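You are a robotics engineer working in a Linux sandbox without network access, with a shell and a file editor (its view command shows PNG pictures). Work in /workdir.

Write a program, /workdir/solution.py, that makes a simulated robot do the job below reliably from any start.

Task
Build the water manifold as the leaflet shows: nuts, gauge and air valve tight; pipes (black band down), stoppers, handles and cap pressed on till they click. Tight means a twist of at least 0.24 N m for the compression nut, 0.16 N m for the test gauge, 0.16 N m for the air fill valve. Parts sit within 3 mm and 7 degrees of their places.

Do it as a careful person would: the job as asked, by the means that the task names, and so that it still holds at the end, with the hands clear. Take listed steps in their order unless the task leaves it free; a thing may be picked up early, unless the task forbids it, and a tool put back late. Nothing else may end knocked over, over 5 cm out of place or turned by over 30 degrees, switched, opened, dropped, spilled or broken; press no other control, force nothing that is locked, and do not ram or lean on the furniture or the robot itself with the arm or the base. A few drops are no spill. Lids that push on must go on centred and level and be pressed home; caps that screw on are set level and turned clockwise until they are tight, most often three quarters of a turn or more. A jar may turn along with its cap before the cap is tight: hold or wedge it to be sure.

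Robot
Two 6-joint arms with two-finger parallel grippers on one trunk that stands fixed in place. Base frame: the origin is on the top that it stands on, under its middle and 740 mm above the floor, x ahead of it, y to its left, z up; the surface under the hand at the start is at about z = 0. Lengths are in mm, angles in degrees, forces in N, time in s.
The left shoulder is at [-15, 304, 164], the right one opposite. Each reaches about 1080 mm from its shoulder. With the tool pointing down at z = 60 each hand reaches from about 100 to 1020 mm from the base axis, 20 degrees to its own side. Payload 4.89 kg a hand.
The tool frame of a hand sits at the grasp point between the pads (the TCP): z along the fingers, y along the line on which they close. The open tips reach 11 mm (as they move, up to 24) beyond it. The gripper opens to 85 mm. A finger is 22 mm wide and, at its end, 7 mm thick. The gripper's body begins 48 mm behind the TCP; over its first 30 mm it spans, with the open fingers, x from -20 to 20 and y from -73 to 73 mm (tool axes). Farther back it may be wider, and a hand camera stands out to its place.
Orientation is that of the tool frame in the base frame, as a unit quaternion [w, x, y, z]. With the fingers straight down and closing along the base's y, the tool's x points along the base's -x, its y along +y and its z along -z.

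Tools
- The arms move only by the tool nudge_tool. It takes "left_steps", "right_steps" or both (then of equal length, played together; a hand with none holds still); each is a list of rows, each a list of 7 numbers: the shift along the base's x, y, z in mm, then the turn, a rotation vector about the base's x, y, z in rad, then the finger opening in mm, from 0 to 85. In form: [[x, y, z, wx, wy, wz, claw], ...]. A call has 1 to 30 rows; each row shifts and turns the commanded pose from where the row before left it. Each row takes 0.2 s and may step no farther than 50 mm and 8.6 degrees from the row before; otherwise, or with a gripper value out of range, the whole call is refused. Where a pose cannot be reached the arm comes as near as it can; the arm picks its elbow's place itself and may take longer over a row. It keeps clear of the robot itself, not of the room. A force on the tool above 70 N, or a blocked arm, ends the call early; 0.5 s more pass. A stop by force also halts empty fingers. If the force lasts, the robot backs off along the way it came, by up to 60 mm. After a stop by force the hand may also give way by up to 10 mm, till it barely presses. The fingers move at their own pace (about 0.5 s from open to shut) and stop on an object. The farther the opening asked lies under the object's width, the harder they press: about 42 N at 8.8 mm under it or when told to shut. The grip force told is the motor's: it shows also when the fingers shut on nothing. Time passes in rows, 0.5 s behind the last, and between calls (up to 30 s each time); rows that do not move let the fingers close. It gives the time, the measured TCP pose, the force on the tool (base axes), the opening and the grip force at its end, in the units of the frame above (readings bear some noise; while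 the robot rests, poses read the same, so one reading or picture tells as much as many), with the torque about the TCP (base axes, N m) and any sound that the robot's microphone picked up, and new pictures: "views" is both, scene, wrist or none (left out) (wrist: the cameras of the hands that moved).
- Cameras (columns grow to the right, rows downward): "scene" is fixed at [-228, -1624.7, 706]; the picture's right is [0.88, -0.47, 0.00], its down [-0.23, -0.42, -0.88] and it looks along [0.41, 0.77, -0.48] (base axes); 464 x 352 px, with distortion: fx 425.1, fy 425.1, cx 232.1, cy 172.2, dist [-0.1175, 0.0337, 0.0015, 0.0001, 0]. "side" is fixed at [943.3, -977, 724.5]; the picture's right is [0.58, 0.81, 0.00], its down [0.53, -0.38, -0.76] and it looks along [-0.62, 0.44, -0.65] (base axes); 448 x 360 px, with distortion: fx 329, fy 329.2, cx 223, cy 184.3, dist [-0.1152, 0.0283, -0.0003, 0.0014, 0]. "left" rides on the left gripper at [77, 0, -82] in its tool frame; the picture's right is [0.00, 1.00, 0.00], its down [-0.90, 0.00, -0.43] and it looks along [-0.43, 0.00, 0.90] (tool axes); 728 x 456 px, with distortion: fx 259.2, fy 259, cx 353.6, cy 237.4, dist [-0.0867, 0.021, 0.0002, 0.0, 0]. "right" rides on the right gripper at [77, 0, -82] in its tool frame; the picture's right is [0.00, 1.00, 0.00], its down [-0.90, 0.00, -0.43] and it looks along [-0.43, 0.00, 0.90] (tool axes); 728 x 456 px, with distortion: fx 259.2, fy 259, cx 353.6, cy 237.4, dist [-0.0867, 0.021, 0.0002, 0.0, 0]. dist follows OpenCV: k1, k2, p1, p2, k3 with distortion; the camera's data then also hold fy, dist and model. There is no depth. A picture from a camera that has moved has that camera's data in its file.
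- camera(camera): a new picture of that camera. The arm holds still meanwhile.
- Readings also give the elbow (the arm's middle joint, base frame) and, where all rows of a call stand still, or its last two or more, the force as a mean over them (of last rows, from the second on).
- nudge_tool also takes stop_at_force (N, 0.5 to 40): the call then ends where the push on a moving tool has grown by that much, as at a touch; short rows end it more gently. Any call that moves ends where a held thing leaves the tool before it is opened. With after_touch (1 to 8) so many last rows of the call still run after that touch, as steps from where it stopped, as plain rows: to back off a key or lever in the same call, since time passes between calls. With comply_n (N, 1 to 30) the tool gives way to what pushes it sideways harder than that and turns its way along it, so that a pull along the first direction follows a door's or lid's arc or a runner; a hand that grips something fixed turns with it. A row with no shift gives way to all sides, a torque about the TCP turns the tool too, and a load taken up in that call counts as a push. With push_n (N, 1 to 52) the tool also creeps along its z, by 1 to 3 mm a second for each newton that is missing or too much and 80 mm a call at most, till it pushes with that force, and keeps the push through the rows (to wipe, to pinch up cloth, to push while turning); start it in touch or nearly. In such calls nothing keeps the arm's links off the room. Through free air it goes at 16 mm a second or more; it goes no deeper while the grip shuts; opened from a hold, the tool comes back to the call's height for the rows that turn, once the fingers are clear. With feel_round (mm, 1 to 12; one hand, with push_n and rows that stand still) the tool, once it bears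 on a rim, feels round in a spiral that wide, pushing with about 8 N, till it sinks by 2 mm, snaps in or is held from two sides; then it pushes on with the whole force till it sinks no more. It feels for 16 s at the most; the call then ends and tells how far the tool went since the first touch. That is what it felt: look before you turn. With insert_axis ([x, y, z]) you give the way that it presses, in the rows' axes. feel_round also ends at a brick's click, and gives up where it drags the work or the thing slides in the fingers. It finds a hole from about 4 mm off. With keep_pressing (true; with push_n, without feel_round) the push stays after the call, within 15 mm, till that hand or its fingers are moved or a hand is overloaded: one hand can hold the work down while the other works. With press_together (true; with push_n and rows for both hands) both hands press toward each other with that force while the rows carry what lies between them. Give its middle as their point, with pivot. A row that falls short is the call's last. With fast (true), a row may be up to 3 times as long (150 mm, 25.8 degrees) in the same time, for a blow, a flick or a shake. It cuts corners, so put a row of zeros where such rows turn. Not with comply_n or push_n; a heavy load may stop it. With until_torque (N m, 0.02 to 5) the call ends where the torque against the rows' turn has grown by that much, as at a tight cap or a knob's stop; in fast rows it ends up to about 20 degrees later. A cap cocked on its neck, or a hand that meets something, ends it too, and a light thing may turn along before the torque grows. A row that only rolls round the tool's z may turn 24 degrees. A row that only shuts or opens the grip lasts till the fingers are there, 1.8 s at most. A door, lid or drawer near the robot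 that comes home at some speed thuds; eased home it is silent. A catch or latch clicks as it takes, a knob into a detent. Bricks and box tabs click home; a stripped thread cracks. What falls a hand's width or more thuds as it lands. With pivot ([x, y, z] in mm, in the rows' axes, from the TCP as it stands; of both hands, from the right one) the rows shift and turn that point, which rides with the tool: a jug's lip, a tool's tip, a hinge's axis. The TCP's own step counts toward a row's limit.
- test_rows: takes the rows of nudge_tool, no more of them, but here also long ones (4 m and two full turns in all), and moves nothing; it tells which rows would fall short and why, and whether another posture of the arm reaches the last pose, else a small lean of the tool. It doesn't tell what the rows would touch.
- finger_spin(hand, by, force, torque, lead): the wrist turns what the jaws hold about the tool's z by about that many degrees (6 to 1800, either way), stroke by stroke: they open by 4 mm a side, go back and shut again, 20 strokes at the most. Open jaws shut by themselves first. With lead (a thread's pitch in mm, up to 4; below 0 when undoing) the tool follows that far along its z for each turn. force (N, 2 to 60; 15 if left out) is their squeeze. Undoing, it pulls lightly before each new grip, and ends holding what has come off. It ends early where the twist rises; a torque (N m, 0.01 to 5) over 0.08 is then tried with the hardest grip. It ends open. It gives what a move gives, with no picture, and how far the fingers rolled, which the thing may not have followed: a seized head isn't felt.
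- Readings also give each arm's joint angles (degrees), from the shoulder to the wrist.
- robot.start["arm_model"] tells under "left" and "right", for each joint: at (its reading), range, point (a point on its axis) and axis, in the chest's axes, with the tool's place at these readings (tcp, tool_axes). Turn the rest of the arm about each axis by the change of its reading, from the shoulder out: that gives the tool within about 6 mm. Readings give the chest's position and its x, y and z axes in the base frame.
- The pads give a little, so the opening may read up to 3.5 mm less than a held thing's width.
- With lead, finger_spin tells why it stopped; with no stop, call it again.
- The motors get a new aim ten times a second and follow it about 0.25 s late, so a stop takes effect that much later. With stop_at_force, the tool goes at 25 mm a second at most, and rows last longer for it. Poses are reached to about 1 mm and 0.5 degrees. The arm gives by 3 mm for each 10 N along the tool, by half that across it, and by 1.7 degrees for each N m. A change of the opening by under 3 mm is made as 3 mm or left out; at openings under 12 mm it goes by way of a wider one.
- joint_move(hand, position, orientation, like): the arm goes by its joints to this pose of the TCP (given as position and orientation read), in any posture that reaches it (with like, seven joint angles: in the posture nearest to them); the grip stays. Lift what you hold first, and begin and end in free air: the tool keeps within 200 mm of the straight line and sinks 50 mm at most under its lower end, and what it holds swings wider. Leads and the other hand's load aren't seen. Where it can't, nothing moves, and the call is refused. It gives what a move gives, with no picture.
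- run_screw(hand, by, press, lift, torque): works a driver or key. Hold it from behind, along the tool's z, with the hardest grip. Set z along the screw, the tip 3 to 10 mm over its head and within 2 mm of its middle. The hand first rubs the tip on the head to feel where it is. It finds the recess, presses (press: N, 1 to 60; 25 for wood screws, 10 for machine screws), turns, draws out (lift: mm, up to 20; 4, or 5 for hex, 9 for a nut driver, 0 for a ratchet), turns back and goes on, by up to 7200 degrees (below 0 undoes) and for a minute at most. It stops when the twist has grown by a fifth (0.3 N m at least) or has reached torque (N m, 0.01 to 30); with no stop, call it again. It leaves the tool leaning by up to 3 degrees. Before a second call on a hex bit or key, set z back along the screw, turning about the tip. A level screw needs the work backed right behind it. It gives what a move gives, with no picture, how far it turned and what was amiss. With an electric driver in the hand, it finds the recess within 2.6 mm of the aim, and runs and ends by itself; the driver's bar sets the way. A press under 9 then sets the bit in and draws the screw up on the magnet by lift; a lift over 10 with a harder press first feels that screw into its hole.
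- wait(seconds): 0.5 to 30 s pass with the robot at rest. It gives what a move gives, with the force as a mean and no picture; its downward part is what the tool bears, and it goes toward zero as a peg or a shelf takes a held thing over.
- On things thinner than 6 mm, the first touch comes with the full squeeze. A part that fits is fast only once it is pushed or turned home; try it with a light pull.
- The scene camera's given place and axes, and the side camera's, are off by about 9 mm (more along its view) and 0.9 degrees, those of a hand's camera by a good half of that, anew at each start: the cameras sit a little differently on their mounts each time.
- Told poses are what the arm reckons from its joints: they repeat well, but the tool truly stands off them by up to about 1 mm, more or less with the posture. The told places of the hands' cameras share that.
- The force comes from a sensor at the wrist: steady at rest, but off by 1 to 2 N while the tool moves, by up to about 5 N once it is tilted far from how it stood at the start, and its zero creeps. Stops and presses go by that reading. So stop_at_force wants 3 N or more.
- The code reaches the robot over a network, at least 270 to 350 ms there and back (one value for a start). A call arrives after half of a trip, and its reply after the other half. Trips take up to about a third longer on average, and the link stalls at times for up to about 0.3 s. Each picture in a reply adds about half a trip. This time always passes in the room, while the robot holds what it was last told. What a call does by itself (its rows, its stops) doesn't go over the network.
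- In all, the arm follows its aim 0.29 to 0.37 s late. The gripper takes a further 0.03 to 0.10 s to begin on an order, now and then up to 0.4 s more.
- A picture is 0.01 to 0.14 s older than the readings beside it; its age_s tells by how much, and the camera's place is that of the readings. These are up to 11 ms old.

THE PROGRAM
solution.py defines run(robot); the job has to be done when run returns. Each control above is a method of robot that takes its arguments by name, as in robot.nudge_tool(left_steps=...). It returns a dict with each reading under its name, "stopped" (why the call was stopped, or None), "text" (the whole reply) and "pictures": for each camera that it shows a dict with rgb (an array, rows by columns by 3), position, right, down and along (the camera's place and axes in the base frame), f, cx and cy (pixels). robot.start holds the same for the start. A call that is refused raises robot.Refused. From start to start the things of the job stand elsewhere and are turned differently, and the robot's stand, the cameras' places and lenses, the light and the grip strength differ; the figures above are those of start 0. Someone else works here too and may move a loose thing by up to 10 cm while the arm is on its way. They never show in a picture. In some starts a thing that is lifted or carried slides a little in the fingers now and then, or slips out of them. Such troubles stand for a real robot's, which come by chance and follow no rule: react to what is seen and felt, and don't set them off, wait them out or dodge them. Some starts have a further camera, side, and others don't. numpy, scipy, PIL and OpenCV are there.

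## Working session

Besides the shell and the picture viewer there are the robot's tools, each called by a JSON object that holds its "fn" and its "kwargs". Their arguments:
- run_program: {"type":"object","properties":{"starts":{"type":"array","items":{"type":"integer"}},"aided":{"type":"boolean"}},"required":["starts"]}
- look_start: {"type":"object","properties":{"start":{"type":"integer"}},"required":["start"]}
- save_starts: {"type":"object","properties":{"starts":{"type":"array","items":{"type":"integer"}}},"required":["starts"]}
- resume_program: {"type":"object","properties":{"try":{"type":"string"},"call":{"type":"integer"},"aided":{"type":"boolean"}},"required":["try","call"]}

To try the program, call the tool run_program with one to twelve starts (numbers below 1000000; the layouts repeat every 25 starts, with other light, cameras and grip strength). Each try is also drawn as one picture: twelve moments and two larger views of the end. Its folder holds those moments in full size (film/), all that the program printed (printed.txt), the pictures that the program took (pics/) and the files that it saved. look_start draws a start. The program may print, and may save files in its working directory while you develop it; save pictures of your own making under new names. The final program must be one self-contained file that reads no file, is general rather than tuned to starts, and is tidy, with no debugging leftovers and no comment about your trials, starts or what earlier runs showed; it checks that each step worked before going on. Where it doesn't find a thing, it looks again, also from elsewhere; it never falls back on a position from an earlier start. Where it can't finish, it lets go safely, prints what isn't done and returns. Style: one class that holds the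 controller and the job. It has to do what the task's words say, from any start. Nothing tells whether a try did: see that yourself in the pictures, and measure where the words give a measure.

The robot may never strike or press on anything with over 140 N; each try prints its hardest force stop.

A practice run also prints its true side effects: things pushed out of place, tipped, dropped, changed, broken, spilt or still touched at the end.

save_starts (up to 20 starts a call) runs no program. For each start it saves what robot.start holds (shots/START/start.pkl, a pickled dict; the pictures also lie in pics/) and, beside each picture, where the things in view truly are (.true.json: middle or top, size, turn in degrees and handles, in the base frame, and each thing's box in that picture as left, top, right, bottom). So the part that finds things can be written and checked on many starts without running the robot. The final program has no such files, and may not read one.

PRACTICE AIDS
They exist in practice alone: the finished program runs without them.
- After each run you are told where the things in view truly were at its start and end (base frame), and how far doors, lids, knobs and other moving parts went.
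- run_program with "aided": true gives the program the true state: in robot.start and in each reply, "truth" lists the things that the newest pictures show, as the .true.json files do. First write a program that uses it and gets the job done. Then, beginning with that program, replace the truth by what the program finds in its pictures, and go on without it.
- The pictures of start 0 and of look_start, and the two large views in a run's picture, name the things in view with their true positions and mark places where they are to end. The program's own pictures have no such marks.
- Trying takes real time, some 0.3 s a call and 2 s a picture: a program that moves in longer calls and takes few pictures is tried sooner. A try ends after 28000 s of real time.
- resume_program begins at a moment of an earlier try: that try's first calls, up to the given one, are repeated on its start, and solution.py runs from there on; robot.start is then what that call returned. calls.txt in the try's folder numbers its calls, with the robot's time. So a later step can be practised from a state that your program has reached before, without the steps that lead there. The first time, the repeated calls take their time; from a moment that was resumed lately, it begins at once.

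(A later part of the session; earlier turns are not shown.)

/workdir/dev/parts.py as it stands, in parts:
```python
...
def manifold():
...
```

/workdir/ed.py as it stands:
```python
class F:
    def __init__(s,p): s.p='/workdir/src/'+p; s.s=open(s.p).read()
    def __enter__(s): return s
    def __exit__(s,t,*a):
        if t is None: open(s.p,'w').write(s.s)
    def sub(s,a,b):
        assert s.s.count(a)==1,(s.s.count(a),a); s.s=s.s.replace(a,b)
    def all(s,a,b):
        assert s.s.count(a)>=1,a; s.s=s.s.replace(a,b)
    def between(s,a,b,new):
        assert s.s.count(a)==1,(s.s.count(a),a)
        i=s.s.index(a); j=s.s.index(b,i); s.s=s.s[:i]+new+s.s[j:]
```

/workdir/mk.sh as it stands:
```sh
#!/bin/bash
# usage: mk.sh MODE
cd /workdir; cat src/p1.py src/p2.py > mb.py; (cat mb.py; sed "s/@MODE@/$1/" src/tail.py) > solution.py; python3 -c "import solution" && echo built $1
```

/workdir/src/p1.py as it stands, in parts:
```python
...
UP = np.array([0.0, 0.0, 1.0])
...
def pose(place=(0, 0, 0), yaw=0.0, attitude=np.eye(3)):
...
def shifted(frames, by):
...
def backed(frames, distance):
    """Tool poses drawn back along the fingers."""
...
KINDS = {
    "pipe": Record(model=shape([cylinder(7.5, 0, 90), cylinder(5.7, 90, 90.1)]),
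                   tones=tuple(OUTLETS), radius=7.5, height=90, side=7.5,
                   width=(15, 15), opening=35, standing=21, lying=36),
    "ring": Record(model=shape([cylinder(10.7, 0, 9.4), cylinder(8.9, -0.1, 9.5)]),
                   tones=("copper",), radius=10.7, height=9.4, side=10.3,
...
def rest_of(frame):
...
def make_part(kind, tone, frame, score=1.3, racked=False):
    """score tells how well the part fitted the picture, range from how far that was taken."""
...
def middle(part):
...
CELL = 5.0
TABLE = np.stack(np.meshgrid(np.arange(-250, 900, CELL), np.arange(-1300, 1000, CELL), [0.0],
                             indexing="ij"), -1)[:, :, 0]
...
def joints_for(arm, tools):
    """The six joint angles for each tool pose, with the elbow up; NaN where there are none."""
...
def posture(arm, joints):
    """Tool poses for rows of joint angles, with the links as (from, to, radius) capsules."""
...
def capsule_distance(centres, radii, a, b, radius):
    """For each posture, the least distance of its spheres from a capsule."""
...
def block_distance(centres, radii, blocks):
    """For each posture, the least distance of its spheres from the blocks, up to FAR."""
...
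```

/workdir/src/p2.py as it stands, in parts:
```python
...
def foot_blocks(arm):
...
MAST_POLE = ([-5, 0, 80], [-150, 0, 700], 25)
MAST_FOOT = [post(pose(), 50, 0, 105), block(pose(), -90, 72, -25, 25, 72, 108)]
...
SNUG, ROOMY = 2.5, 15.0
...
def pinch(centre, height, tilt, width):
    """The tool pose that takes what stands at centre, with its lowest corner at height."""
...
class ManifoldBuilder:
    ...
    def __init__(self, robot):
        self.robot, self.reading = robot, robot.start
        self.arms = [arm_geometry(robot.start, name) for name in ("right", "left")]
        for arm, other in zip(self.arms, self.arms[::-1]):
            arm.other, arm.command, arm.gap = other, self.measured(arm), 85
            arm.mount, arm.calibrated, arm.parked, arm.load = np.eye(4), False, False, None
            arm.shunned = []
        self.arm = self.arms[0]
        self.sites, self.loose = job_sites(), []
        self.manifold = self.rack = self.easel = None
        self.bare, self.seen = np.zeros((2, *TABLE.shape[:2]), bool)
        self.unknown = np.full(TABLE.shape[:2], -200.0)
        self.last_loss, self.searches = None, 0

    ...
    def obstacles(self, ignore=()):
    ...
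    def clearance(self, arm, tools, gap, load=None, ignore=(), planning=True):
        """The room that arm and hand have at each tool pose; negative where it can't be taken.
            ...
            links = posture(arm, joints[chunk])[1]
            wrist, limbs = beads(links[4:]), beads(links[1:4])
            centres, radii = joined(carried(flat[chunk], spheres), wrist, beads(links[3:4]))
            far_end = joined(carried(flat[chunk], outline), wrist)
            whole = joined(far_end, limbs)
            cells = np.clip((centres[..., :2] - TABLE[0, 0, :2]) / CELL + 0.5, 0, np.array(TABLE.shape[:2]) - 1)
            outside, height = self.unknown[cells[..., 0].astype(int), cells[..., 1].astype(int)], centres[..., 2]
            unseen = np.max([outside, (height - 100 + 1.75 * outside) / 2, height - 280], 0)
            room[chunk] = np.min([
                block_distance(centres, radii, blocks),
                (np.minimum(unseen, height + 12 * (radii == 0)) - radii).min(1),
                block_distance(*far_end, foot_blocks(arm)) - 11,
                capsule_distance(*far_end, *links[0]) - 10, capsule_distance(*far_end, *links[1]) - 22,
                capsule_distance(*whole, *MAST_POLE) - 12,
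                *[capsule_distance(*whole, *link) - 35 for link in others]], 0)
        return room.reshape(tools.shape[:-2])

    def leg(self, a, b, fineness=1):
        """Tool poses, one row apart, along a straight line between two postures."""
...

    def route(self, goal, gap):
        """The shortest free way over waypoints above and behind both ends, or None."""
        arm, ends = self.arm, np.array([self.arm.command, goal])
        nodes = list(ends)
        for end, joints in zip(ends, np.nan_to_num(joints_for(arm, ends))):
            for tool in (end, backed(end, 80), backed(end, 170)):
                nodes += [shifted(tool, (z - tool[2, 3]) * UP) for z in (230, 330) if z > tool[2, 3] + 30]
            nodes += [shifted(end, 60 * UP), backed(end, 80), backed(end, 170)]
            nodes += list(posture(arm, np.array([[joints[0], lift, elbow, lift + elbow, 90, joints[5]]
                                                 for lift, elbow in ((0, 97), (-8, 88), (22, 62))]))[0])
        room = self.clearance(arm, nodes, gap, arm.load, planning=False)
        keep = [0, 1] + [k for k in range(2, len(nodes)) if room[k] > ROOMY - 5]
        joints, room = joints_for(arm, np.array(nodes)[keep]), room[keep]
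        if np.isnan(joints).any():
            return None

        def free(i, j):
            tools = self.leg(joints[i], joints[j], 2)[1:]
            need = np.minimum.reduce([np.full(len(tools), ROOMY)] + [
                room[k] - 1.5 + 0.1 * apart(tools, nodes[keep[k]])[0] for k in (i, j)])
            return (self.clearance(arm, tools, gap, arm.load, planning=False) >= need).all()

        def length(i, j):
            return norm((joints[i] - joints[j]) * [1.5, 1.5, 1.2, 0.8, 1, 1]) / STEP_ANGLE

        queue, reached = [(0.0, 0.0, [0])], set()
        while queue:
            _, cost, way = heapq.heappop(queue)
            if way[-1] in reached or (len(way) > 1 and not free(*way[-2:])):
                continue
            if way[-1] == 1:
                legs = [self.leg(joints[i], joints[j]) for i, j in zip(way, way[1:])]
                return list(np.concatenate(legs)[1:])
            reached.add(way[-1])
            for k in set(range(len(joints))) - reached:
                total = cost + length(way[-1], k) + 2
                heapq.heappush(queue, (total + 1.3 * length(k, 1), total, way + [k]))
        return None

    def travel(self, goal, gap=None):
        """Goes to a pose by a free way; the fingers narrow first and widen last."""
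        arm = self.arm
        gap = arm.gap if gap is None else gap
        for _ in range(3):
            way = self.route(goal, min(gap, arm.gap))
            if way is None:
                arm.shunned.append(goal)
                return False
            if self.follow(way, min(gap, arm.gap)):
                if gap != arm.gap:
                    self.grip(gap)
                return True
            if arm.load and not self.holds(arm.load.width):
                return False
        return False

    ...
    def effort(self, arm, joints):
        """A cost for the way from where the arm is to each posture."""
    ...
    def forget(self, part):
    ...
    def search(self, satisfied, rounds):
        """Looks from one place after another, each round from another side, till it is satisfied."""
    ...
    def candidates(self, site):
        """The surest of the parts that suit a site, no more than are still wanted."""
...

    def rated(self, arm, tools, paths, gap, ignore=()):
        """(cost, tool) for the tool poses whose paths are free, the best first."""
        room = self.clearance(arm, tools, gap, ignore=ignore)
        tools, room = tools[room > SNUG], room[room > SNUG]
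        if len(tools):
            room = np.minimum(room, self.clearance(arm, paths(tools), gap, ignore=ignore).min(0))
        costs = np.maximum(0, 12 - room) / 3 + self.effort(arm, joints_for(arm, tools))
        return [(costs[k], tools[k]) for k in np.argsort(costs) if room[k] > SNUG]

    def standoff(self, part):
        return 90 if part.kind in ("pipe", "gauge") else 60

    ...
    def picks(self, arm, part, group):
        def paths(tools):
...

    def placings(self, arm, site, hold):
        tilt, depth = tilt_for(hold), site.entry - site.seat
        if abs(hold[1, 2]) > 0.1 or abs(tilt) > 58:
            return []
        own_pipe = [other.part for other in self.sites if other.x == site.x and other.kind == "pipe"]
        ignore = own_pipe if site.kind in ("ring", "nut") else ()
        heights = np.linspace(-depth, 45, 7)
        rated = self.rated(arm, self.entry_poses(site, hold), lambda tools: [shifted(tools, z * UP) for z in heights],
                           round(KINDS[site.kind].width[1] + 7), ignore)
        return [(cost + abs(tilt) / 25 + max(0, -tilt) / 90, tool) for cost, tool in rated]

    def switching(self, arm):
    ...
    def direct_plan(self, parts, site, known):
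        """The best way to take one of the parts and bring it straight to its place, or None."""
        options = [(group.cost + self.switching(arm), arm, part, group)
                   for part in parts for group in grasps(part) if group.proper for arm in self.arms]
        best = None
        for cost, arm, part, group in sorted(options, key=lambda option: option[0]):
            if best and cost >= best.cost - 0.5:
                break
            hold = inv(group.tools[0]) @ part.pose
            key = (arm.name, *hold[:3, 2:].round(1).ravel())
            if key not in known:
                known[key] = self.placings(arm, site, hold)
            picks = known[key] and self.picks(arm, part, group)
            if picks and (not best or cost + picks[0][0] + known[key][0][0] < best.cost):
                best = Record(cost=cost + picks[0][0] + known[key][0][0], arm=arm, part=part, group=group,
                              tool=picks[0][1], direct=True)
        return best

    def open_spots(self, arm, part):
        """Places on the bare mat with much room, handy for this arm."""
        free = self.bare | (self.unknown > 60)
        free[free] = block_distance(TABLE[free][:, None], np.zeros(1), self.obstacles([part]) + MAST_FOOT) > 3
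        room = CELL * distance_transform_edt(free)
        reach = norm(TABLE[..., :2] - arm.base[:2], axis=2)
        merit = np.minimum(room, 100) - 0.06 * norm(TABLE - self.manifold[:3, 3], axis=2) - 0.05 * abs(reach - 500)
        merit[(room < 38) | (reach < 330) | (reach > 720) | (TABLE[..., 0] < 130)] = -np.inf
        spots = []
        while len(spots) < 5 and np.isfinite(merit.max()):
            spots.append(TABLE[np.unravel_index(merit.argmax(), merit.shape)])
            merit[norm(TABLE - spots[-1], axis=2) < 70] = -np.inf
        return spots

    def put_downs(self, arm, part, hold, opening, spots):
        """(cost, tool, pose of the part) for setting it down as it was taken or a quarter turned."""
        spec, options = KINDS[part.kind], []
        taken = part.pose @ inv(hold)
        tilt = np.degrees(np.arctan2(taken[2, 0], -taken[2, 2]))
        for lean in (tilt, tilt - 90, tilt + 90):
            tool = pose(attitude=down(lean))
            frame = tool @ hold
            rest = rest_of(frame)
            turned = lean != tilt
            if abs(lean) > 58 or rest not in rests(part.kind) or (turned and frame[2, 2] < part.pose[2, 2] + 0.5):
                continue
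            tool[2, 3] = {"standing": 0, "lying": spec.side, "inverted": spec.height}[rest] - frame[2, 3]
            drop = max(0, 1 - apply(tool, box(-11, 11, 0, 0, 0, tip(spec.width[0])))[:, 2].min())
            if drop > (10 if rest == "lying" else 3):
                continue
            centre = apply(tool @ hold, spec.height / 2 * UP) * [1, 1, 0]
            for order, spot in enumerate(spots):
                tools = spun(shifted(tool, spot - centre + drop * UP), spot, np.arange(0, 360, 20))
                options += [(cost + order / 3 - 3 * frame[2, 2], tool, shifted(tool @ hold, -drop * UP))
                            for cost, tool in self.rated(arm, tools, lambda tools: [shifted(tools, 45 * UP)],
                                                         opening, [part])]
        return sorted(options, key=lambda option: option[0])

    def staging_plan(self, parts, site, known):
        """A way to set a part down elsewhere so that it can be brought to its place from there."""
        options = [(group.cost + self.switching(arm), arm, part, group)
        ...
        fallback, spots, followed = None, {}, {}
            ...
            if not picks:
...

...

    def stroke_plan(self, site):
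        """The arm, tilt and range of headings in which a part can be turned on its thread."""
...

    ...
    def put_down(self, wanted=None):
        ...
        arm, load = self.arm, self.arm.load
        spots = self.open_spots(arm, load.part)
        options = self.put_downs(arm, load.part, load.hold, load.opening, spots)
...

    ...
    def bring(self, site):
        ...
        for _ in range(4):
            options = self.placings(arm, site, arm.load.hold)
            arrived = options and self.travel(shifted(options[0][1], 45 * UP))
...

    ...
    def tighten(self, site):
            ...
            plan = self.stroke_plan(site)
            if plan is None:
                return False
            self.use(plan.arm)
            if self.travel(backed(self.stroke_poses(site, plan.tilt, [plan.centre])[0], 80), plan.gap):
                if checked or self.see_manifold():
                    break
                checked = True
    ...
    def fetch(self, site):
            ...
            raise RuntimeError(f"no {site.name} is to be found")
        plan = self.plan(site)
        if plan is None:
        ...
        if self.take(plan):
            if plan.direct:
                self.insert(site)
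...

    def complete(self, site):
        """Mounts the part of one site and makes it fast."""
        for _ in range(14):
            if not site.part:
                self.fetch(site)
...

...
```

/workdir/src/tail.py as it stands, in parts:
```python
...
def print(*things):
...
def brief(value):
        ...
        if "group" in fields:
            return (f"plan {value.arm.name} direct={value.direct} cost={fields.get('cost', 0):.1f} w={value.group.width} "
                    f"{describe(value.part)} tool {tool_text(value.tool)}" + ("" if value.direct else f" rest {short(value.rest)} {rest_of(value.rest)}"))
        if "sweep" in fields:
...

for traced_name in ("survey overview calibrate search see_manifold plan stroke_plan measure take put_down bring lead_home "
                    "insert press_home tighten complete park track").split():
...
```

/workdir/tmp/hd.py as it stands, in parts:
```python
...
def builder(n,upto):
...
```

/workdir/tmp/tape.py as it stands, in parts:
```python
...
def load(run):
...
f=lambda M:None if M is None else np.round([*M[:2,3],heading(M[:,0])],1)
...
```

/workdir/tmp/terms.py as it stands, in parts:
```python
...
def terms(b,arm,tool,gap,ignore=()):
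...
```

View /workdir/tmp/a.png

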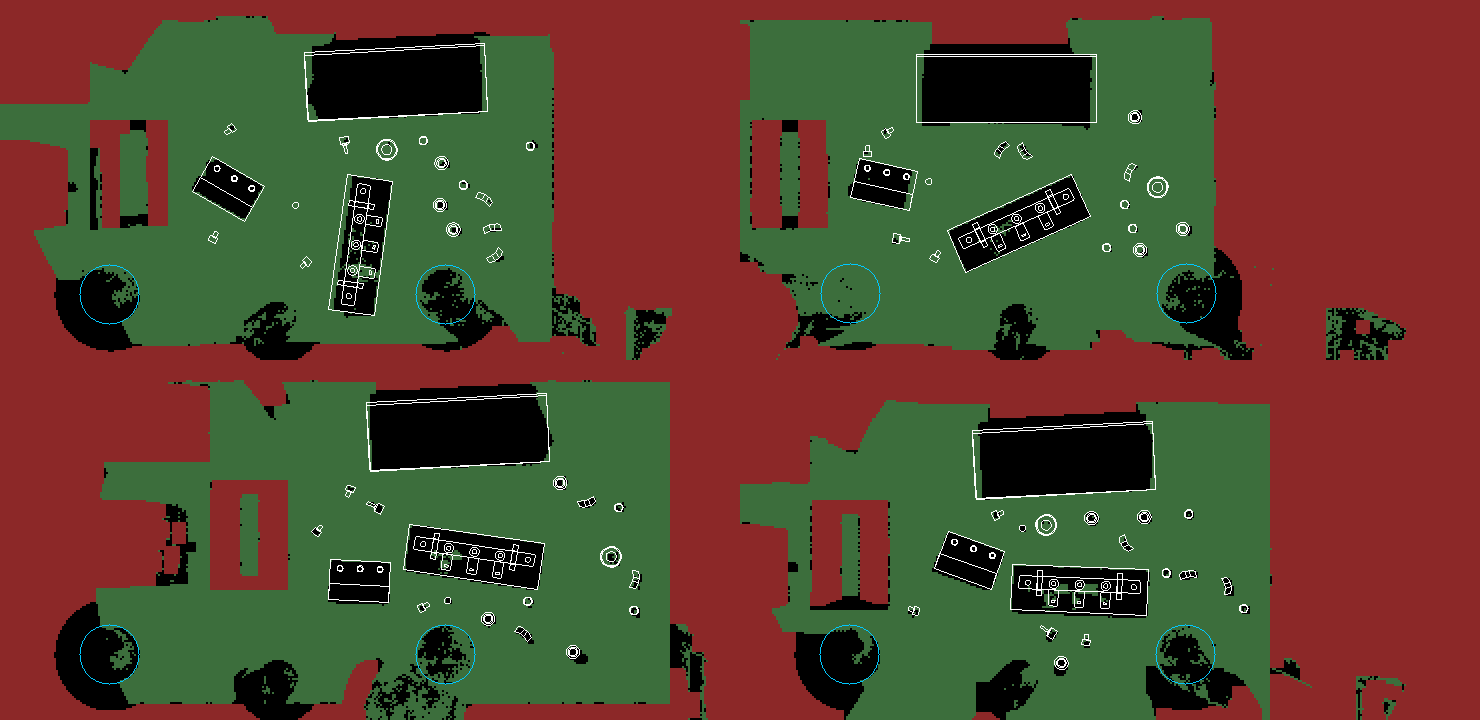

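```bash
cd /workdir; python3 - <<'E'
from ed import F
with F('p2.py') as f:
    f.between("    def open_spots(self, arm, part):","    def put_downs(",'''    def open_spots(self, part):
        """Places on the bare mat with much room, near the manifold and handy for an arm."""
        free = self.bare | (self.unknown > 60)
        free[free] = block_distance(TABLE[free][:, None], np.zeros(1), self.obstacles([part]) + MAST_FOOT) > 3
        room = CELL * distance_transform_edt(free)
        awkward = np.min([abs(norm(TABLE[..., :2] - arm.base[:2], axis=2) - 520) for arm in self.arms], 0)
        merit = np.minimum(room, 100) - 0.06 * norm(TABLE - self.manifold[:3, 3], axis=2) - 0.05 * awkward
        merit[(room < 38) | (awkward > 200) | (TABLE[..., 0] < 130)] = -np.inf
        spots = []
        while len(spots) < 8 and np.isfinite(merit.max()):
            spots.append(TABLE[np.unravel_index(merit.argmax(), merit.shape)])
            merit[norm(TABLE - spots[-1], axis=2) < 90] = -np.inf
        return spots

''')
    f.between("    def staging_plan(self, parts, site, known):","    def stroke_plan(",'''    def staging_plan(self, parts, site, known, stages):
        """A way to set a part down elsewhere, so that it gets to its place after so many such stages."""
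        options = [(group.cost + self.switching(arm), arm, part, group)
                   for part in parts for group in grasps(part) for arm in self.arms]
        spots, tried = self.open_spots(parts[0]), set()
        for _, arm, part, group in sorted(options, key=lambda option: option[0]):
            for _, pick in self.picks(arm, part, group)[:1]:
                for _, _, frame in self.put_downs(arm, part, inv(pick) @ part.pose, group.opening, spots):
                    staged, rest = make_part(part.kind, part.tone, frame), rest_of(frame)
                    direction = frame[:2, 2] if rest == "lying" else frame[:2, 0] * (part.kind == "handle")
                    key = (rest, *middle(staged).round(-1), *(2 * direction).round())
                    if key in tried or (rest == "lying" and sum(old[0] == rest for old in tried) >= 36 / stages ** 2):
                        continue
                    tried.add(key)
                    everything = self.loose
                    self.forget(part)
                    onward = self.plan([staged], site, known, stages - 1)
                    self.loose = everything
                    if onward and onward.cost < 11:
                        return Record(cost=onward.cost, arm=arm, part=part, group=group, tool=pick, rest=frame)
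        return None

    def plan(self, parts, site, known, stages):
        if stages:
            return self.staging_plan(parts, site, known, stages)
        return self.direct_plan(parts, site, known)

    def best_plan(self, site):
        """The plan with the fewest stages that isn't awkward."""
        parts, known, awkward = self.candidates(site), {}, None
        for stages in range(3):
            plan = self.plan(parts, site, known, stages)
            if plan and plan.cost < 13:
                return plan
            awkward = awkward or plan
        return awkward

''')
    f.sub("tool=picks[0][1], direct=True)","tool=picks[0][1], rest=None)")
    f.sub("spots = self.open_spots(arm, load.part)","spots = self.open_spots(load.part)")
    f.sub("plan = self.plan(site)","plan = self.best_plan(site)")
    f.sub("if plan.direct:","if plan.rest is None:")
with F('tail.py') as f:
    f.sub("direct={value.direct}","direct={value.rest is None}")
    f.sub('"" if value.direct else','"" if value.rest is None else')
    f.sub("see_manifold plan stroke","see_manifold best_plan stroke")
E
./mk.sh full; cd tmp; export OMP_NUM_THREADS=1; (python3 dry.py 0 3 4 > d1.txt 2>&1 &) ; timeout 570 python3 dry.py 13 15 16  > d2.txt 2>&1; sleep 5; cat d1.txt d2.txt
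```

```text
built full
0 clock 1384 cpu 46 staged 7 parks 0 pi25 pi25 pi25 ri25 ri26 ri27 nu266 nu170 nu148 st27 st45 st46 ha60 ha51 ha56 va195 ca25 ga143
3 clock 1376 cpu 82 staged 5 parks 1 pi25 pi24 pi25 ri26 ri27 ri28 nu265 nu146 nu183 st27 st27 st26 ha32 ha50 haL132 vaL165 caL20 gaL149
13 clock 1402 cpu 89 staged 8 parks 1 pi23 pi25 pi26 ri27 ri27 ri27 nu266 nu148 nu167 st26 st49 st51 ha46 haL110 haL65 vaL155 caL23 gaL144
15 clock 1570 cpu 134 staged 10 parks 4 pi25 pi25 pi25 ri27 ri27 ri28 nu268 nu220 nu147 st25 st26 st42 haL147 haL105 ha81 va176 ca21 ga153
16 clock 1320 cpu 46 staged 7 parks 0 pi23 pi26 pi27 ri27 ri26 ri26 nu266 nu149 nu152 st25 st48 st45 ha50 ha65 ha45 va157 ca21 ga143
```

```bash
cd /workdir; cat tmp/d1.txt; grep -rn "heard" runs/*/printed.txt | head -5 | cut -c1-400; grep -n "heard" dev/*.py | head; ls runs/011_start201
```

```text
0 clock 1384 cpu 46 staged 7 parks 0 pi25 pi25 pi25 ri25 ri26 ri27 nu266 nu170 nu148 st27 st45 st46 ha60 ha51 ha56 va195 ca25 ga143
3 clock 1376 cpu 82 staged 5 parks 1 pi25 pi24 pi25 ri26 ri27 ri28 nu265 nu146 nu183 st27 st27 st26 ha32 ha50 haL132 vaL165 caL20 gaL149
runs/005_start1/printed.txt:3:1 push52 89.0 [289.7, 10.3, 144.4] F [-10.4, -5.5, 50.2] T [-0.35, 0.2, 0.06] g 15.1 73.7 (15.3s) heard: snap
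runs/005_start1/printed.txt:26:heard: snap ['stopped', 'text', 'clock', 'left_position', 'left_orientation', 'left_contact_force', 'left_mean force', 'left_torque', 'left_finger_gap', 'left_gripper_force', 'left_joint angles', 'left_elbow', 'right_position', 'right_orientation', 'right_contact_force', 'right_mean force', 'right_torque', 'right_finger_gap', 'right_gripper_force', 'right_joint angle
calls.txt
end.pkl
film
film.png
log.txt
pics
printed.txt
solution.py
survey.pkl
tape.pkl
```

```bash
cd /workdir; sed -n 26p runs/005_start1/printed.txt | cut -c300-900; sed -n 1,30p runs/005_start1/printed.txt | cut -c1-200; sleep 20; cat tmp/d1.txt; tail -5 tmp/dry4.txt | cut -c1-250
```

```text
torque', 'right_finger_gap', 'right_gripper_force', 'right_joint angles', 'right_elbow', "right joints allow a turn about the tool's z of", 'chest position', 'chest axes', 'heard', 'truth', 'pictures']
taken
['stopped', 'text', 'clock', 'left_position', 'left_orientation', 'left_contact_force', 'left_torque', 'left_finger_gap', 'left_gripper_force', 'left_joint angles', 'left_elbow', 'right_position', 'ri
1 push52 89.0 [289.7, 10.3, 144.4] F [-10.4, -5.5, 50.2] T [-0.35, 0.2, 0.06] g 15.1 73.7 (15.3s) heard: snap
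clock: 89.0
left_position: [400.3, 499.4, 329.8]
left_orientation: [0.001, -0.001, 1.0, 0.0]
left_contact_force: [0.6, -0.2, 0.2]
left_mean force: [0.43, -0.12, 0.1]
left_torque: [0.03, 0.07, -0.01]
left_finger_gap: 85.3
left_gripper_force: 0.0
left_joint angles: [-35.7, -23.4, 0.0, 110.8, 87.5, 90.0, -35.6]
left_elbow: [-73.1, 315.9, 553.9]
right_position: [289.7, 10.3, 144.4]
right_orientation: [0.002, -0.001, 1.0, -0.001]
right_contact_force: [-10.4, -5.5, 50.2]
right_mean force: [-7.83, -6.01, 41.71]
right_torque: [-0.35, 0.2, 0.06]
right_finger_gap: 15.1
right_gripper_force: 73.7
right_joint angles: [46.0, 4.4, 0.0, 116.5, 121.0, 90.2, 45.9]
right_elbow: [78.1, -392.0, 588.1]
right joints allow a turn about the tool's z of: [130.0, -220.0]
chest position: [-0.1, 0.0, 164.1]
chest axes: [[1.0, 0.0, 0.0005], [0.0, 1.0, 0.0], [-0.0005, 0.0, 1.0]]
heard: snap ['stopped', 'text', 'clock', 'left_position', 'left_orientation', 'left_contact_force', 'left_mean force', 'left_torque', 'left_finger_gap', 'left_gripper_force', 'left_joint angles', 'lef
   truth white pex pipe [291.0, 10.0, 113.0] -87.0 1
3 press 92.7 [292.1, 10.1, 116.9] F [-2.2, -9.4, 48.1] T [-0.3, 0.2, 0.04] g 14.8 73.8 (13.8s) 
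clock: 92.7
left_position: [400.3, 499.4, 329.8]
0 clock 1384 cpu 46 staged 7 parks 0 pi25 pi25 pi25 ri25 ri26 ri27 nu266 nu170 nu148 st27 st45 st46 ha60 ha51 ha56 va195 ca25 ga143
3 clock 1376 cpu 82 staged 5 parks 1 pi25 pi24 pi25 ri26 ri27 ri28 nu265 nu146 nu183 st27 st27 st26 ha32 ha50 haL132 vaL165 caL20 gaL149
   #456 t936 r 1r g55  -> [440.1 -620.0 29.9] yaw 40 tilt 2 gap 55.0 F [0.0, 0.0, 0.0] Tz 0.0 HEARD snap
   #457 t937 r 1r g55  -> [440.1 -620.0 75.9] yaw 40 tilt 2 gap 55.0 F [0.0, 0.0, 0.0] Tz 0.0 HEARD snap
< put_down = None cpu 0.4
< insert = False cpu 1.2
> best_plan(white handle)
```

```bash
cd /workdir; pkill -f dry.py; grep -n -m1 -A45 "best_plan(white handle)" tmp/dry4.txt | tail -3 | cut -c1-200; grep -n "^[<>]" tmp/dry4.txt | sed -n '/white handle/,$p' | head -40 | cut -c1-220
```

```text
621-> bring(white handle)
622-< bring = None cpu 0.8
623-> put_down()
577:> complete(white handle)
578:> best_plan(white handle)
579:< best_plan = plan right direct=False cost=6.0 w=(42, 42) white handle lying [ 245.9 -892.7] dir 79 r370 s1.18 tool [246.8 -888.3 24.9] yaw -101 tilt 2 rest [447.4 -613.8 7.0 yaw -50.0] lying cpu 11.2
580:> take(plan right direct=False cost=6.0 w=(42, 42) white handle lying [ 245.9 -892.7] dir 79 r370 s1.18 tool [246.8 -888.3 24.9] yaw -101 tilt 2 rest [447.4 -613.8 7.0 yaw -50.0] lying)
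587:< take = True cpu 0.1
588:> put_down([447.4 -613.8 7.0 yaw -50.0])
594:< put_down = None cpu 0.6
595:> best_plan(white handle)
596:< best_plan = plan right direct=False cost=4.7 w=(42, 42) white handle lying [ 440. -620.] dir -140 r370 s1.18 tool [430.3 -628.2 25.7] yaw -140 tilt 45 rest [440.0 -620.0 0.0 yaw 130.1] standing cpu 5.1
597:> take(plan right direct=False cost=4.7 w=(42, 42) white handle lying [ 440. -620.] dir -140 r370 s1.18 tool [430.3 -628.2 25.7] yaw -140 tilt 45 rest [440.0 -620.0 0.0 yaw 130.1] standing)
603:< take = True cpu 0.1
604:> put_down([440.0 -620.0 0.0 yaw 130.1])
610:< put_down = None cpu 0.8
611:> best_plan(white handle)
612:< best_plan = plan right direct=True cost=5.3 w=(42, 42) white handle standing [ 440. -620.] dir 130 r370 s1.18 tool [439.9 -620.1 33.1] yaw 40 tilt 2 cpu 0.1
613:> take(plan right direct=True cost=5.3 w=(42, 42) white handle standing [ 440. -620.] dir 130 r370 s1.18 tool [439.9 -620.1 33.1] yaw 40 tilt 2)
619:< take = True cpu 0.1
620:> insert(white handle)
621:> bring(white handle)
622:< bring = None cpu 0.8
623:> put_down()
629:< put_down = None cpu 0.4
630:< insert = False cpu 1.2
631:> best_plan(white handle)
```

```bash
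cd /workdir/tmp; cat > hd5.py <<'E'
from hd import *
from terms import terms
b=builder(4,12); s=b.sites[12]; arm=b.arms[0]
hold=inv(pose(yaw=90)@pinch([0,0],10,2,42))
for c,T in b.placings(arm,s,hold):
    for z in (-7,10,45,80,120,160,200,260): print(z,terms(b,arm,shifted(T,z*UP),41))
E
OMP_NUM_THREADS=1 python3 hd5.py
```

```text
-7 [-57. -45. 156. 112.  89. 132.] blocks 4
10 [-57. -47. 154. 108.  89. 132.] blocks 7
45 [-57. -49. 149. 101.  89. 132.] 
80 [-57. -50. 144.  95.  89. 132.] pole 11
120 [-57. -50. 138.  89.  89. 132.] pole 10
160 [-57. -50. 132.  84.  89. 132.] pole 13
200 [-57. -48. 126.  79.  89. 132.] 
260 [-57. -46. 116.  72.  89. 132.] 
```

```bash
cd /workdir; python3 - <<'E'
from ed import F
with F('p2.py') as f:
    f.between("            room[chunk] = np.min([","        return room.reshape",'''            body = np.min([block_distance(*far_end, foot_blocks(arm)) - 11,
                           capsule_distance(*far_end, *links[0]) - 10,
                           capsule_distance(*far_end, *links[1]) - 22,
                           capsule_distance(*whole, *MAST_POLE) - 12,
                           *[capsule_distance(*whole, *link) - 35 for link in others]], 0)
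            room[chunk] = np.min([2 * body, block_distance(centres, radii, blocks),
                                  (np.minimum(unseen, height + 12 * (radii == 0)) - radii).min(1)], 0)
''')
    f.sub("def route(self, goal, gap):","def route(self, goal, gap, margin):")
    f.sub("if room[k] > ROOMY - 5]","if room[k] > margin * 2 / 3]")
    f.sub("np.full(len(tools), ROOMY)","np.full(len(tools), margin)")
    f.sub("way = self.route(goal, min(gap, arm.gap))","way = self.route(goal, min(gap, arm.gap), ROOMY) or self.route(goal, min(gap, arm.gap), ROOMY / 2)")
    f.between("    def rated(self","    def standoff",'''    def rated(self, arm, tools, paths, gap, ignore=(), need=SNUG):
        """(cost, tool) for the tool poses whose paths are free, the best first."""
        room = self.clearance(arm, tools, gap, ignore=ignore)
        tools, room = tools[room > need], room[room > need]
        if len(tools):
            room = np.minimum(room, self.clearance(arm, paths(tools), gap, ignore=ignore).min(0))
        costs = np.maximum(0, 12 - room) / 3 + self.effort(arm, joints_for(arm, tools))
        return [(costs[k], tools[k]) for k in np.argsort(costs) if room[k] > need]

''')
    f.sub("def placings(self, arm, site, hold):","def placings(self, arm, site, hold, need=SNUG):")
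    f.sub("round(KINDS[site.kind].width[1] + 7), ignore)","round(KINDS[site.kind].width[1] + 7), ignore, need)")
    f.sub("options = self.placings(arm, site, arm.load.hold)","options = self.placings(arm, site, arm.load.hold, 1)")
E
./mk.sh full; cd tmp; export OMP_NUM_THREADS=1; timeout 570 python3 dry.py 4 
```

```text
built full
4 clock 1383 cpu 147 staged 9 parks 0 pi25 pi25 pi26 ri27 ri27 ri27 nu266 nu161 nu147 st44 st50 st48 ha76 ha69 ha69 va152 ca0 FAIL(the cap could not be made fast) ga145
```

```bash
cd /workdir/tmp; grep -n "^[<>]" dry4.txt | sed -n '/complete(cap/,$p' | head -12 | cut -c1-220; cat > hd6.py <<'E'
from hd import *
from terms import terms
b=builder(4,16); s=b.sites[16]; arm=b.arms[0]
p=b.candidates(s)[0]; print(middle(p),rest_of(p.pose))
for g in grasps(p):
    T=g.tools[0]; t=round(np.degrees(np.arctan2(T[2,0],-T[2,2])))
    print(t,[ (len(b.picks(a,p,g)),len(b.placings(a,s,inv(T)@p.pose))) for a in b.arms])
E
OMP_NUM_THREADS=1 python3 hd6.py
```

```text
809:> complete(cap)
810:> best_plan(cap)
811:< best_plan = plan right direct=True cost=8.2 w=(14, 15.5) brass cap standing [ 193.7 -423.9] dir -0 r344 s1.29 tool [198.6 -421.0 30.5] yaw 30 tilt 35 cpu 1.9
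812:> take(plan right direct=True cost=8.2 w=(14, 15.5) brass cap standing [ 193.7 -423.9] dir -0 r344 s1.29 tool [198.6 -421.0 30.5] yaw 30 tilt 35)
813:< take = False cpu 0.9
814:> best_plan(cap)
815:< best_plan = None cpu 3.2
817:> best_plan(cap)
818:< best_plan = None cpu 3.1
820:> best_plan(cap)
821:< best_plan = None cpu 3.1
823:> best_plan(cap)
[ 193.66565309 -423.85691893    7.1       ] standing
2 [(0, 18), (0, 16)]
12 [(0, 17), (0, 13)]
-13 [(0, 18), (0, 14)]
22 [(0, 13), (0, 9)]
-22 [(0, 12), (0, 11)]
35 [(1, 10), (0, 10)]
-35 [(0, 9), (0, 12)]
45 [(0, 10), (0, 10)]
-45 [(0, 7), (0, 12)]
55 [(0, 10), (0, 5)]
-55 [(0, 7), (0, 7)]
```

```bash
cd /workdir/tmp; cat > hd6.py <<'E'
from hd import *
from terms import terms
b=builder(4,16); s=b.sites[16]; arm=b.arms[0]
p=b.candidates(s)[0]; print(middle(p),rest_of(p.pose))
for arm in b.arms:
  for g in grasps(p):
    T=g.tools; t=round(np.degrees(np.arctan2(T[0][2,0],-T[0][2,2])))
    r=b.clearance(arm,[backed(T,d) for d in (0,20,40,60)],g.opening,ignore=[p]).min(0)
    for k in np.argsort(-r)[:1]:
        print(arm.name,t,k*15,r[k].round(),terms(b,arm,T[k],g.opening,[p]),'||',terms(b,arm,backed(T[k],60),g.opening,[p]),'||',terms(b,arm,shifted(backed(T[k],60),60*UP),g.opening,[p]))
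E
OMP_NUM_THREADS=1 python3 hd6.py
```

```text
[ 193.66565309 -423.85691893    7.1       ] standing
right 2 90 -99.0 no IK || no IK || no IK
right 12 0 -99.0 [-48. -53. 164. 103.  99. -47.] foot -16 sh -41 up -20 pole -21 || [-44. -53. 155.  93.  98. -43.] foot -4 sh -14 up -12 pole -18 || [-44. -55. 146.  83.  98. -43.] sh -18 up -17 pole -24
right -13 0 -99.0 no IK || no IK || no IK
right 22 0 -99.0 [-37. -32. 159. 110. 103. -35.] blocks 12 foot 6 sh -13 up 4 || [-33. -34. 150.  98. 102. -32.] blocks 2 || [-33. -39. 142.  85. 102. -32.] 
right -22 0 -99.0 no IK || no IK || no IK
right 35 30 3.0 [-15. -15. 155. 114. 114. -40.] blocks 3 || [-10. -17. 146. 100. 112. -34.] blocks 11 || [-10. -24. 139.  87. 112. -34.] 
right -35 210 -10.0 [-15. -15. 155. 114. 114. 140.] blocks -7 || [-10. -17. 146. 100. 112. 146.] blocks 1 || [-10. -24. 139.  87. 112. 146.] 
right 45 60 -4.0 [  5.  -7. 156. 119. 126. -46.] blocks -4 foot 10 || [ 12. -10. 146. 103. 122. -38.]  || [ 12. -19. 141.  88. 122. -38.] 
right -45 240 -4.0 [  5.  -7. 156. 119. 126. 134.] blocks -4 foot 7 || [ 12. -10. 146. 103. 122. 142.] blocks 14 || [ 12. -19. 141.  88. 122. 142.] 
right 55 60 -3.0 [ 10.   4. 151. 112. 129. -34.] blocks -3 foot 13 || [ 17.   2. 141.  97. 124. -28.] blocks 15 || [ 17.  -7. 137.  84. 124. -28.] 
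right -55 240 -7.0 [ 10.   4. 151. 112. 129. 146.] blocks -5 foot 10 || [ 17.   2. 141.  97. 124. 152.] blocks -5 || [ 17.  -7. 137.  84. 124. 152.] 
left 2 165 -76.0 [  72.   59.   48.  108.   92. -123.] pole 8 other -36 || [  73.   56.   44.  101.   92. -122.] pole 12 other -38 || [  73.   55.   38.   94.   92. -122.] pole 14 other -37
left 12 330 -91.0 [70. 66. 31. 88. 82. 39.] other -46 || [69. 68. 18. 77. 82. 39.] other -28 || no IK
left -13 210 -16.0 [ 68.  57.  53. 112.  77. -82.] other -8 || [ 67.  53.  51. 106.  77. -82.] other 2 || [ 67.  51.  45.  99.  77. -82.] other 10
left 22 60 -60.0 [ 67.  52.  68. 133.  73. 129.] blocks 11 other -30 || [ 66.  46.  70. 129.  72. 128.] other -10 || [ 66.  43.  66. 122.  72. 128.] other -8
left -22 195 2.0 [  66.   59.   48.  104.   68. -100.] blocks 2 other 7 || [  64.   57.   45.   97.   68. -102.] blocks 9 || [  64.   55.   39.   90.   68. -102.] 
left 35 30 1.0 [ 62.  56.  61. 118.  55.  92.] blocks 3 other 1 || [ 60.  52.  61. 112.  55.  89.] blocks 11 || [ 60.  49.  57. 105.  55.  89.] 
left -35 210 -10.0 [ 62.  56.  61. 118.  55. -88.] blocks -7 other 3 || [ 60.  52.  61. 112.  55. -91.] blocks 1 || [ 60.  49.  57. 105.  55. -91.] 
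left 45 45 -6.0 [ 60.  54.  74. 142.  47. 111.] blocks -6 other 0 || [ 57.  48.  77. 137.  46. 106.] blocks 4 || [ 57.  43.  76. 130.  46. 106.] 
left -45 225 -9.0 [ 60.  54.  74. 142.  47. -69.] blocks -6 other -4 || [ 57.  48.  77. 137.  46. -74.] blocks 4 || [ 57.  43.  76. 130.  46. -74.] 
left 55 45 -5.0 [ 58.  56.  76. 150.  37. 111.] blocks -5 other 5 || [ 54.  50.  81. 143.  36. 105.] blocks -0 || [ 54.  45.  80. 137.  36. 105.] 
left -55 225 -10.0 [ 58.  56.  76. 150.  37. -69.] blocks -10 other -0 || [ 54.  50.  81. 143.  36. -75.] blocks -0 || [ 54.  45.  80. 137.  36. -75.] 
```

```bash
cd /workdir/tmp; cat > hd7.py <<'E'
from hd import *
from terms import terms
b=builder(4,16); s=b.sites[16]; arm=b.arms[0]
p=b.candidates(s)[0]
pl=b.best_plan(s); end=backed(pl.tool,60)
joints=joints_for(arm,end); nodes=[end]
for tool in (end, backed(end, 80), backed(end, 170)):
    nodes += [shifted(tool, (z - tool[2, 3]) * UP) for z in (230, 330) if z > tool[2, 3] + 30]
nodes += [shifted(end, 60 * UP), backed(end, 80), backed(end, 170)]
nodes += list(posture(arm, np.array([[joints[0], lift, elbow, lift + elbow, 90, joints[5]] for lift, elbow in ((0, 97), (-8, 88), (22, 62))]))[0])
for T in nodes:
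    print(T[:3,3].round(),terms(b,arm,T,29), b.clearance(arm,b.leg(joints,joints_for(arm,T),2),29).round()[:14])
E
OMP_NUM_THREADS=1 python3 hd7.py; grep -A3 "take(plan.*cap" dry4.txt | cut -c1-200;  grep -B4 "complete(cap" dry4.txt | cut -c1-200
```

```text
[ 228. -404.   80.] [-10. -17. 146. 100. 112. -34.] blocks 11 [11. 11. 11.]
[ 228. -404.  230.] [-10. -29. 128.  71. 112. -34.]  [11.  3.  0.  9. 20. 30. 30. 30. 30.]
[ 228. -404.  330.] [-10. -29. 113.  56. 112. -34.]  [11.  0.  1.  6. 16. 27. 30. 30. 30. 30. 30. 30. 30.]
[ 268. -381.  230.] [ -5. -21. 123.  72. 109. -29.]  [11. -1. -5. -3.  5. 14. 29. 30. 30.]
[ 268. -381.  330.] [ -5. -22. 109.  57. 109. -29.]  [11. -3. -5. -1.  3. 16. 30. 30. 30. 30. 30. 30. 30.]
[ 313. -355.  330.] [  0. -14. 104.  58. 107. -25.]  [11. -6. -9. -9. -3. 12. 18. 30. 30. 30. 30. 30. 30.]
[ 228. -404.  140.] [-10. -24. 139.  87. 112. -34.]  [11.  7.  6.  9. 18.]
[ 268. -381.  145.] [ -5. -16. 133.  87. 109. -29.] blocks 5 [11. -4. -8. -3.  5.]
[ 313. -355.  219.] [  0. -12. 118.  75. 107. -25.]  [11. -6. -9. -3.  1. 10. 24. 30. 30.]
[ 565. -372.  299.] [-10.  -0.  97.  97.  90. -34.]  [ 11.  -5. -10. -10.  -9.  -4.   8.  26.  30.  30.  30.  30.  30.  30.]
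[ 504. -361.  411.] [-10.  -8.  88.  80.  90. -34.]  [11. -6. -8. -7. -8. -8. -5.  7. 22. 30. 30. 30. 30. 30.]
[ 722. -400.  357.] [-10.  22.  62.  84.  90. -34.]  [11. -5. -8. -7. -7. -8.  2. 20. 30. 30. 30. 30. 30. 30.]
> take(plan right direct=True cost=8.2 w=(14, 15.5) brass cap standing [ 193.7 -423.9] dir -0 r344 s1.29 tool [198.6 -421.0 30.5] yaw 30 tilt 35)
< take = False cpu 0.9
> best_plan(cap)
< best_plan = None cpu 3.2
   #577 t1237 r 4r g33  -> [334.7 -361.6 85.8] yaw 65 tilt 20 gap 33.0 F [0.0, 0.0, 0.0] Tz 0.0 HEARD snap
   #578 t1238 r 2r g33  -> [346.3 -336.8 163.9] yaw 65 tilt 20 gap 33.0 F [0.0, 0.0, 0.0] Tz 0.0 HEARD snap
< tighten = True cpu 0.4
< complete = None cpu 1.8
> complete(cap)
```

```bash
cd /workdir; python3 - <<'E'
from ed import F
with F('p2.py') as f:
    f.sub('''    def route(self, goal, gap, margin):
        """The shortest free way over waypoints above and behind both ends, or None."""''','''    def route(self, goal, gap, margin, scatter):
        """The shortest free way over waypoints above, behind and scattered round both ends, or None."""''')
    f.sub('''(22, 62))]))[0])
''','''(22, 62))]))[0])
            for x, y, z, yaw in self.chance.uniform([-80, -80, 10, -30], [80, 80, 170, 30], (scatter, 4)):
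                nodes.append(pose(end[:3, 3] + [x, y, z], yaw, end[:3, :3]))
''')
    f.sub('''        while queue:
            _, cost, way = heapq.heappop(queue)
            if way[-1] in reached or (len(way) > 1 and not free(*way[-2:])):
                continue
''','''        tests = 0
        while queue and tests < 900:
            _, cost, way = heapq.heappop(queue)
            tests += way[-1] not in reached
            if way[-1] in reached or (len(way) > 1 and not free(*way[-2:])):
                continue
''')
    f.sub("way = self.route(goal, min(gap, arm.gap), ROOMY) or self.route(goal, min(gap, arm.gap), ROOMY / 2)",
          "way = self.route(goal, min(gap, arm.gap), ROOMY, 0) or self.route(goal, min(gap, arm.gap), ROOMY / 2, 25)")
    f.sub("self.last_loss, self.searches = None, 0","self.last_loss, self.searches, self.leeway = None, 0, 0\n        self.chance = np.random.default_rng(0)")
    f.sub("""            body = np.min([block_distance(*far_end, foot_blocks(arm)) - 11,
                           capsule_distance(*far_end, *links[0]) - 10,
                           capsule_distance(*far_end, *links[1]) - 22,
                           capsule_distance(*whole, *MAST_POLE) - 12,
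                           *[capsule_distance(*whole, *link) - 35 for link in others]], 0)
            room[chunk] = np.min([2 * body,""","""            body = np.min([block_distance(*far_end, foot_blocks(arm)) - 11,
                           capsule_distance(*far_end, *links[0]) - 10,
                           capsule_distance(*far_end, *links[1]) - 22,
                           capsule_distance(*whole, *MAST_POLE) - 12,
                           *[capsule_distance(*whole, *link) - 35 for link in others]], 0)
            room[chunk] = np.min([2 * (body + self.leeway),""")
    f.sub('''        if plan is None:
            self.search(lambda: False, 1)
            return
''','''        if plan is None:
            if self.leeway:
                self.search(lambda: False, 1)
            self.leeway = 14
            return
''')
    f.sub('''        """Mounts the part of one site and makes it fast."""
''','''        """Mounts the part of one site and makes it fast."""
        self.leeway = 0
''')
E
./mk.sh full; cd tmp; export OMP_NUM_THREADS=1; timeout 570 python3 dry.py 4;  grep -n "^[<>]" dry4.txt | sed -n '/complete(cap/,$p' | head -12 | cut -c1-220;
```

```text
built full
4 clock 1406 cpu 112 staged 9 parks 0 pi25 pi25 pi26 ri27 ri27 ri27 nu266 nu161 nu147 st44 st50 st48 ha75 ha69 ha69 va152 ca22 ga146
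809:> complete(cap)
810:> best_plan(cap)
811:< best_plan = plan right direct=True cost=8.2 w=(14, 15.5) brass cap standing [ 193.7 -423.9] dir -0 r344 s1.29 tool [198.6 -421.0 30.5] yaw 30 tilt 35 cpu 1.9
812:> take(plan right direct=True cost=8.2 w=(14, 15.5) brass cap standing [ 193.7 -423.9] dir -0 r344 s1.29 tool [198.6 -421.0 30.5] yaw 30 tilt 35)
818:< take = True cpu 0.7
819:> insert(cap)
820:> bring(cap)
823:< bring = [337.6 -358.4 127.9 yaw -128.3] cpu 0.3
827:< insert = True cpu 0.3
828:< complete = None cpu 2.9
829:> complete(gauge)
830:> best_plan(gauge)
```

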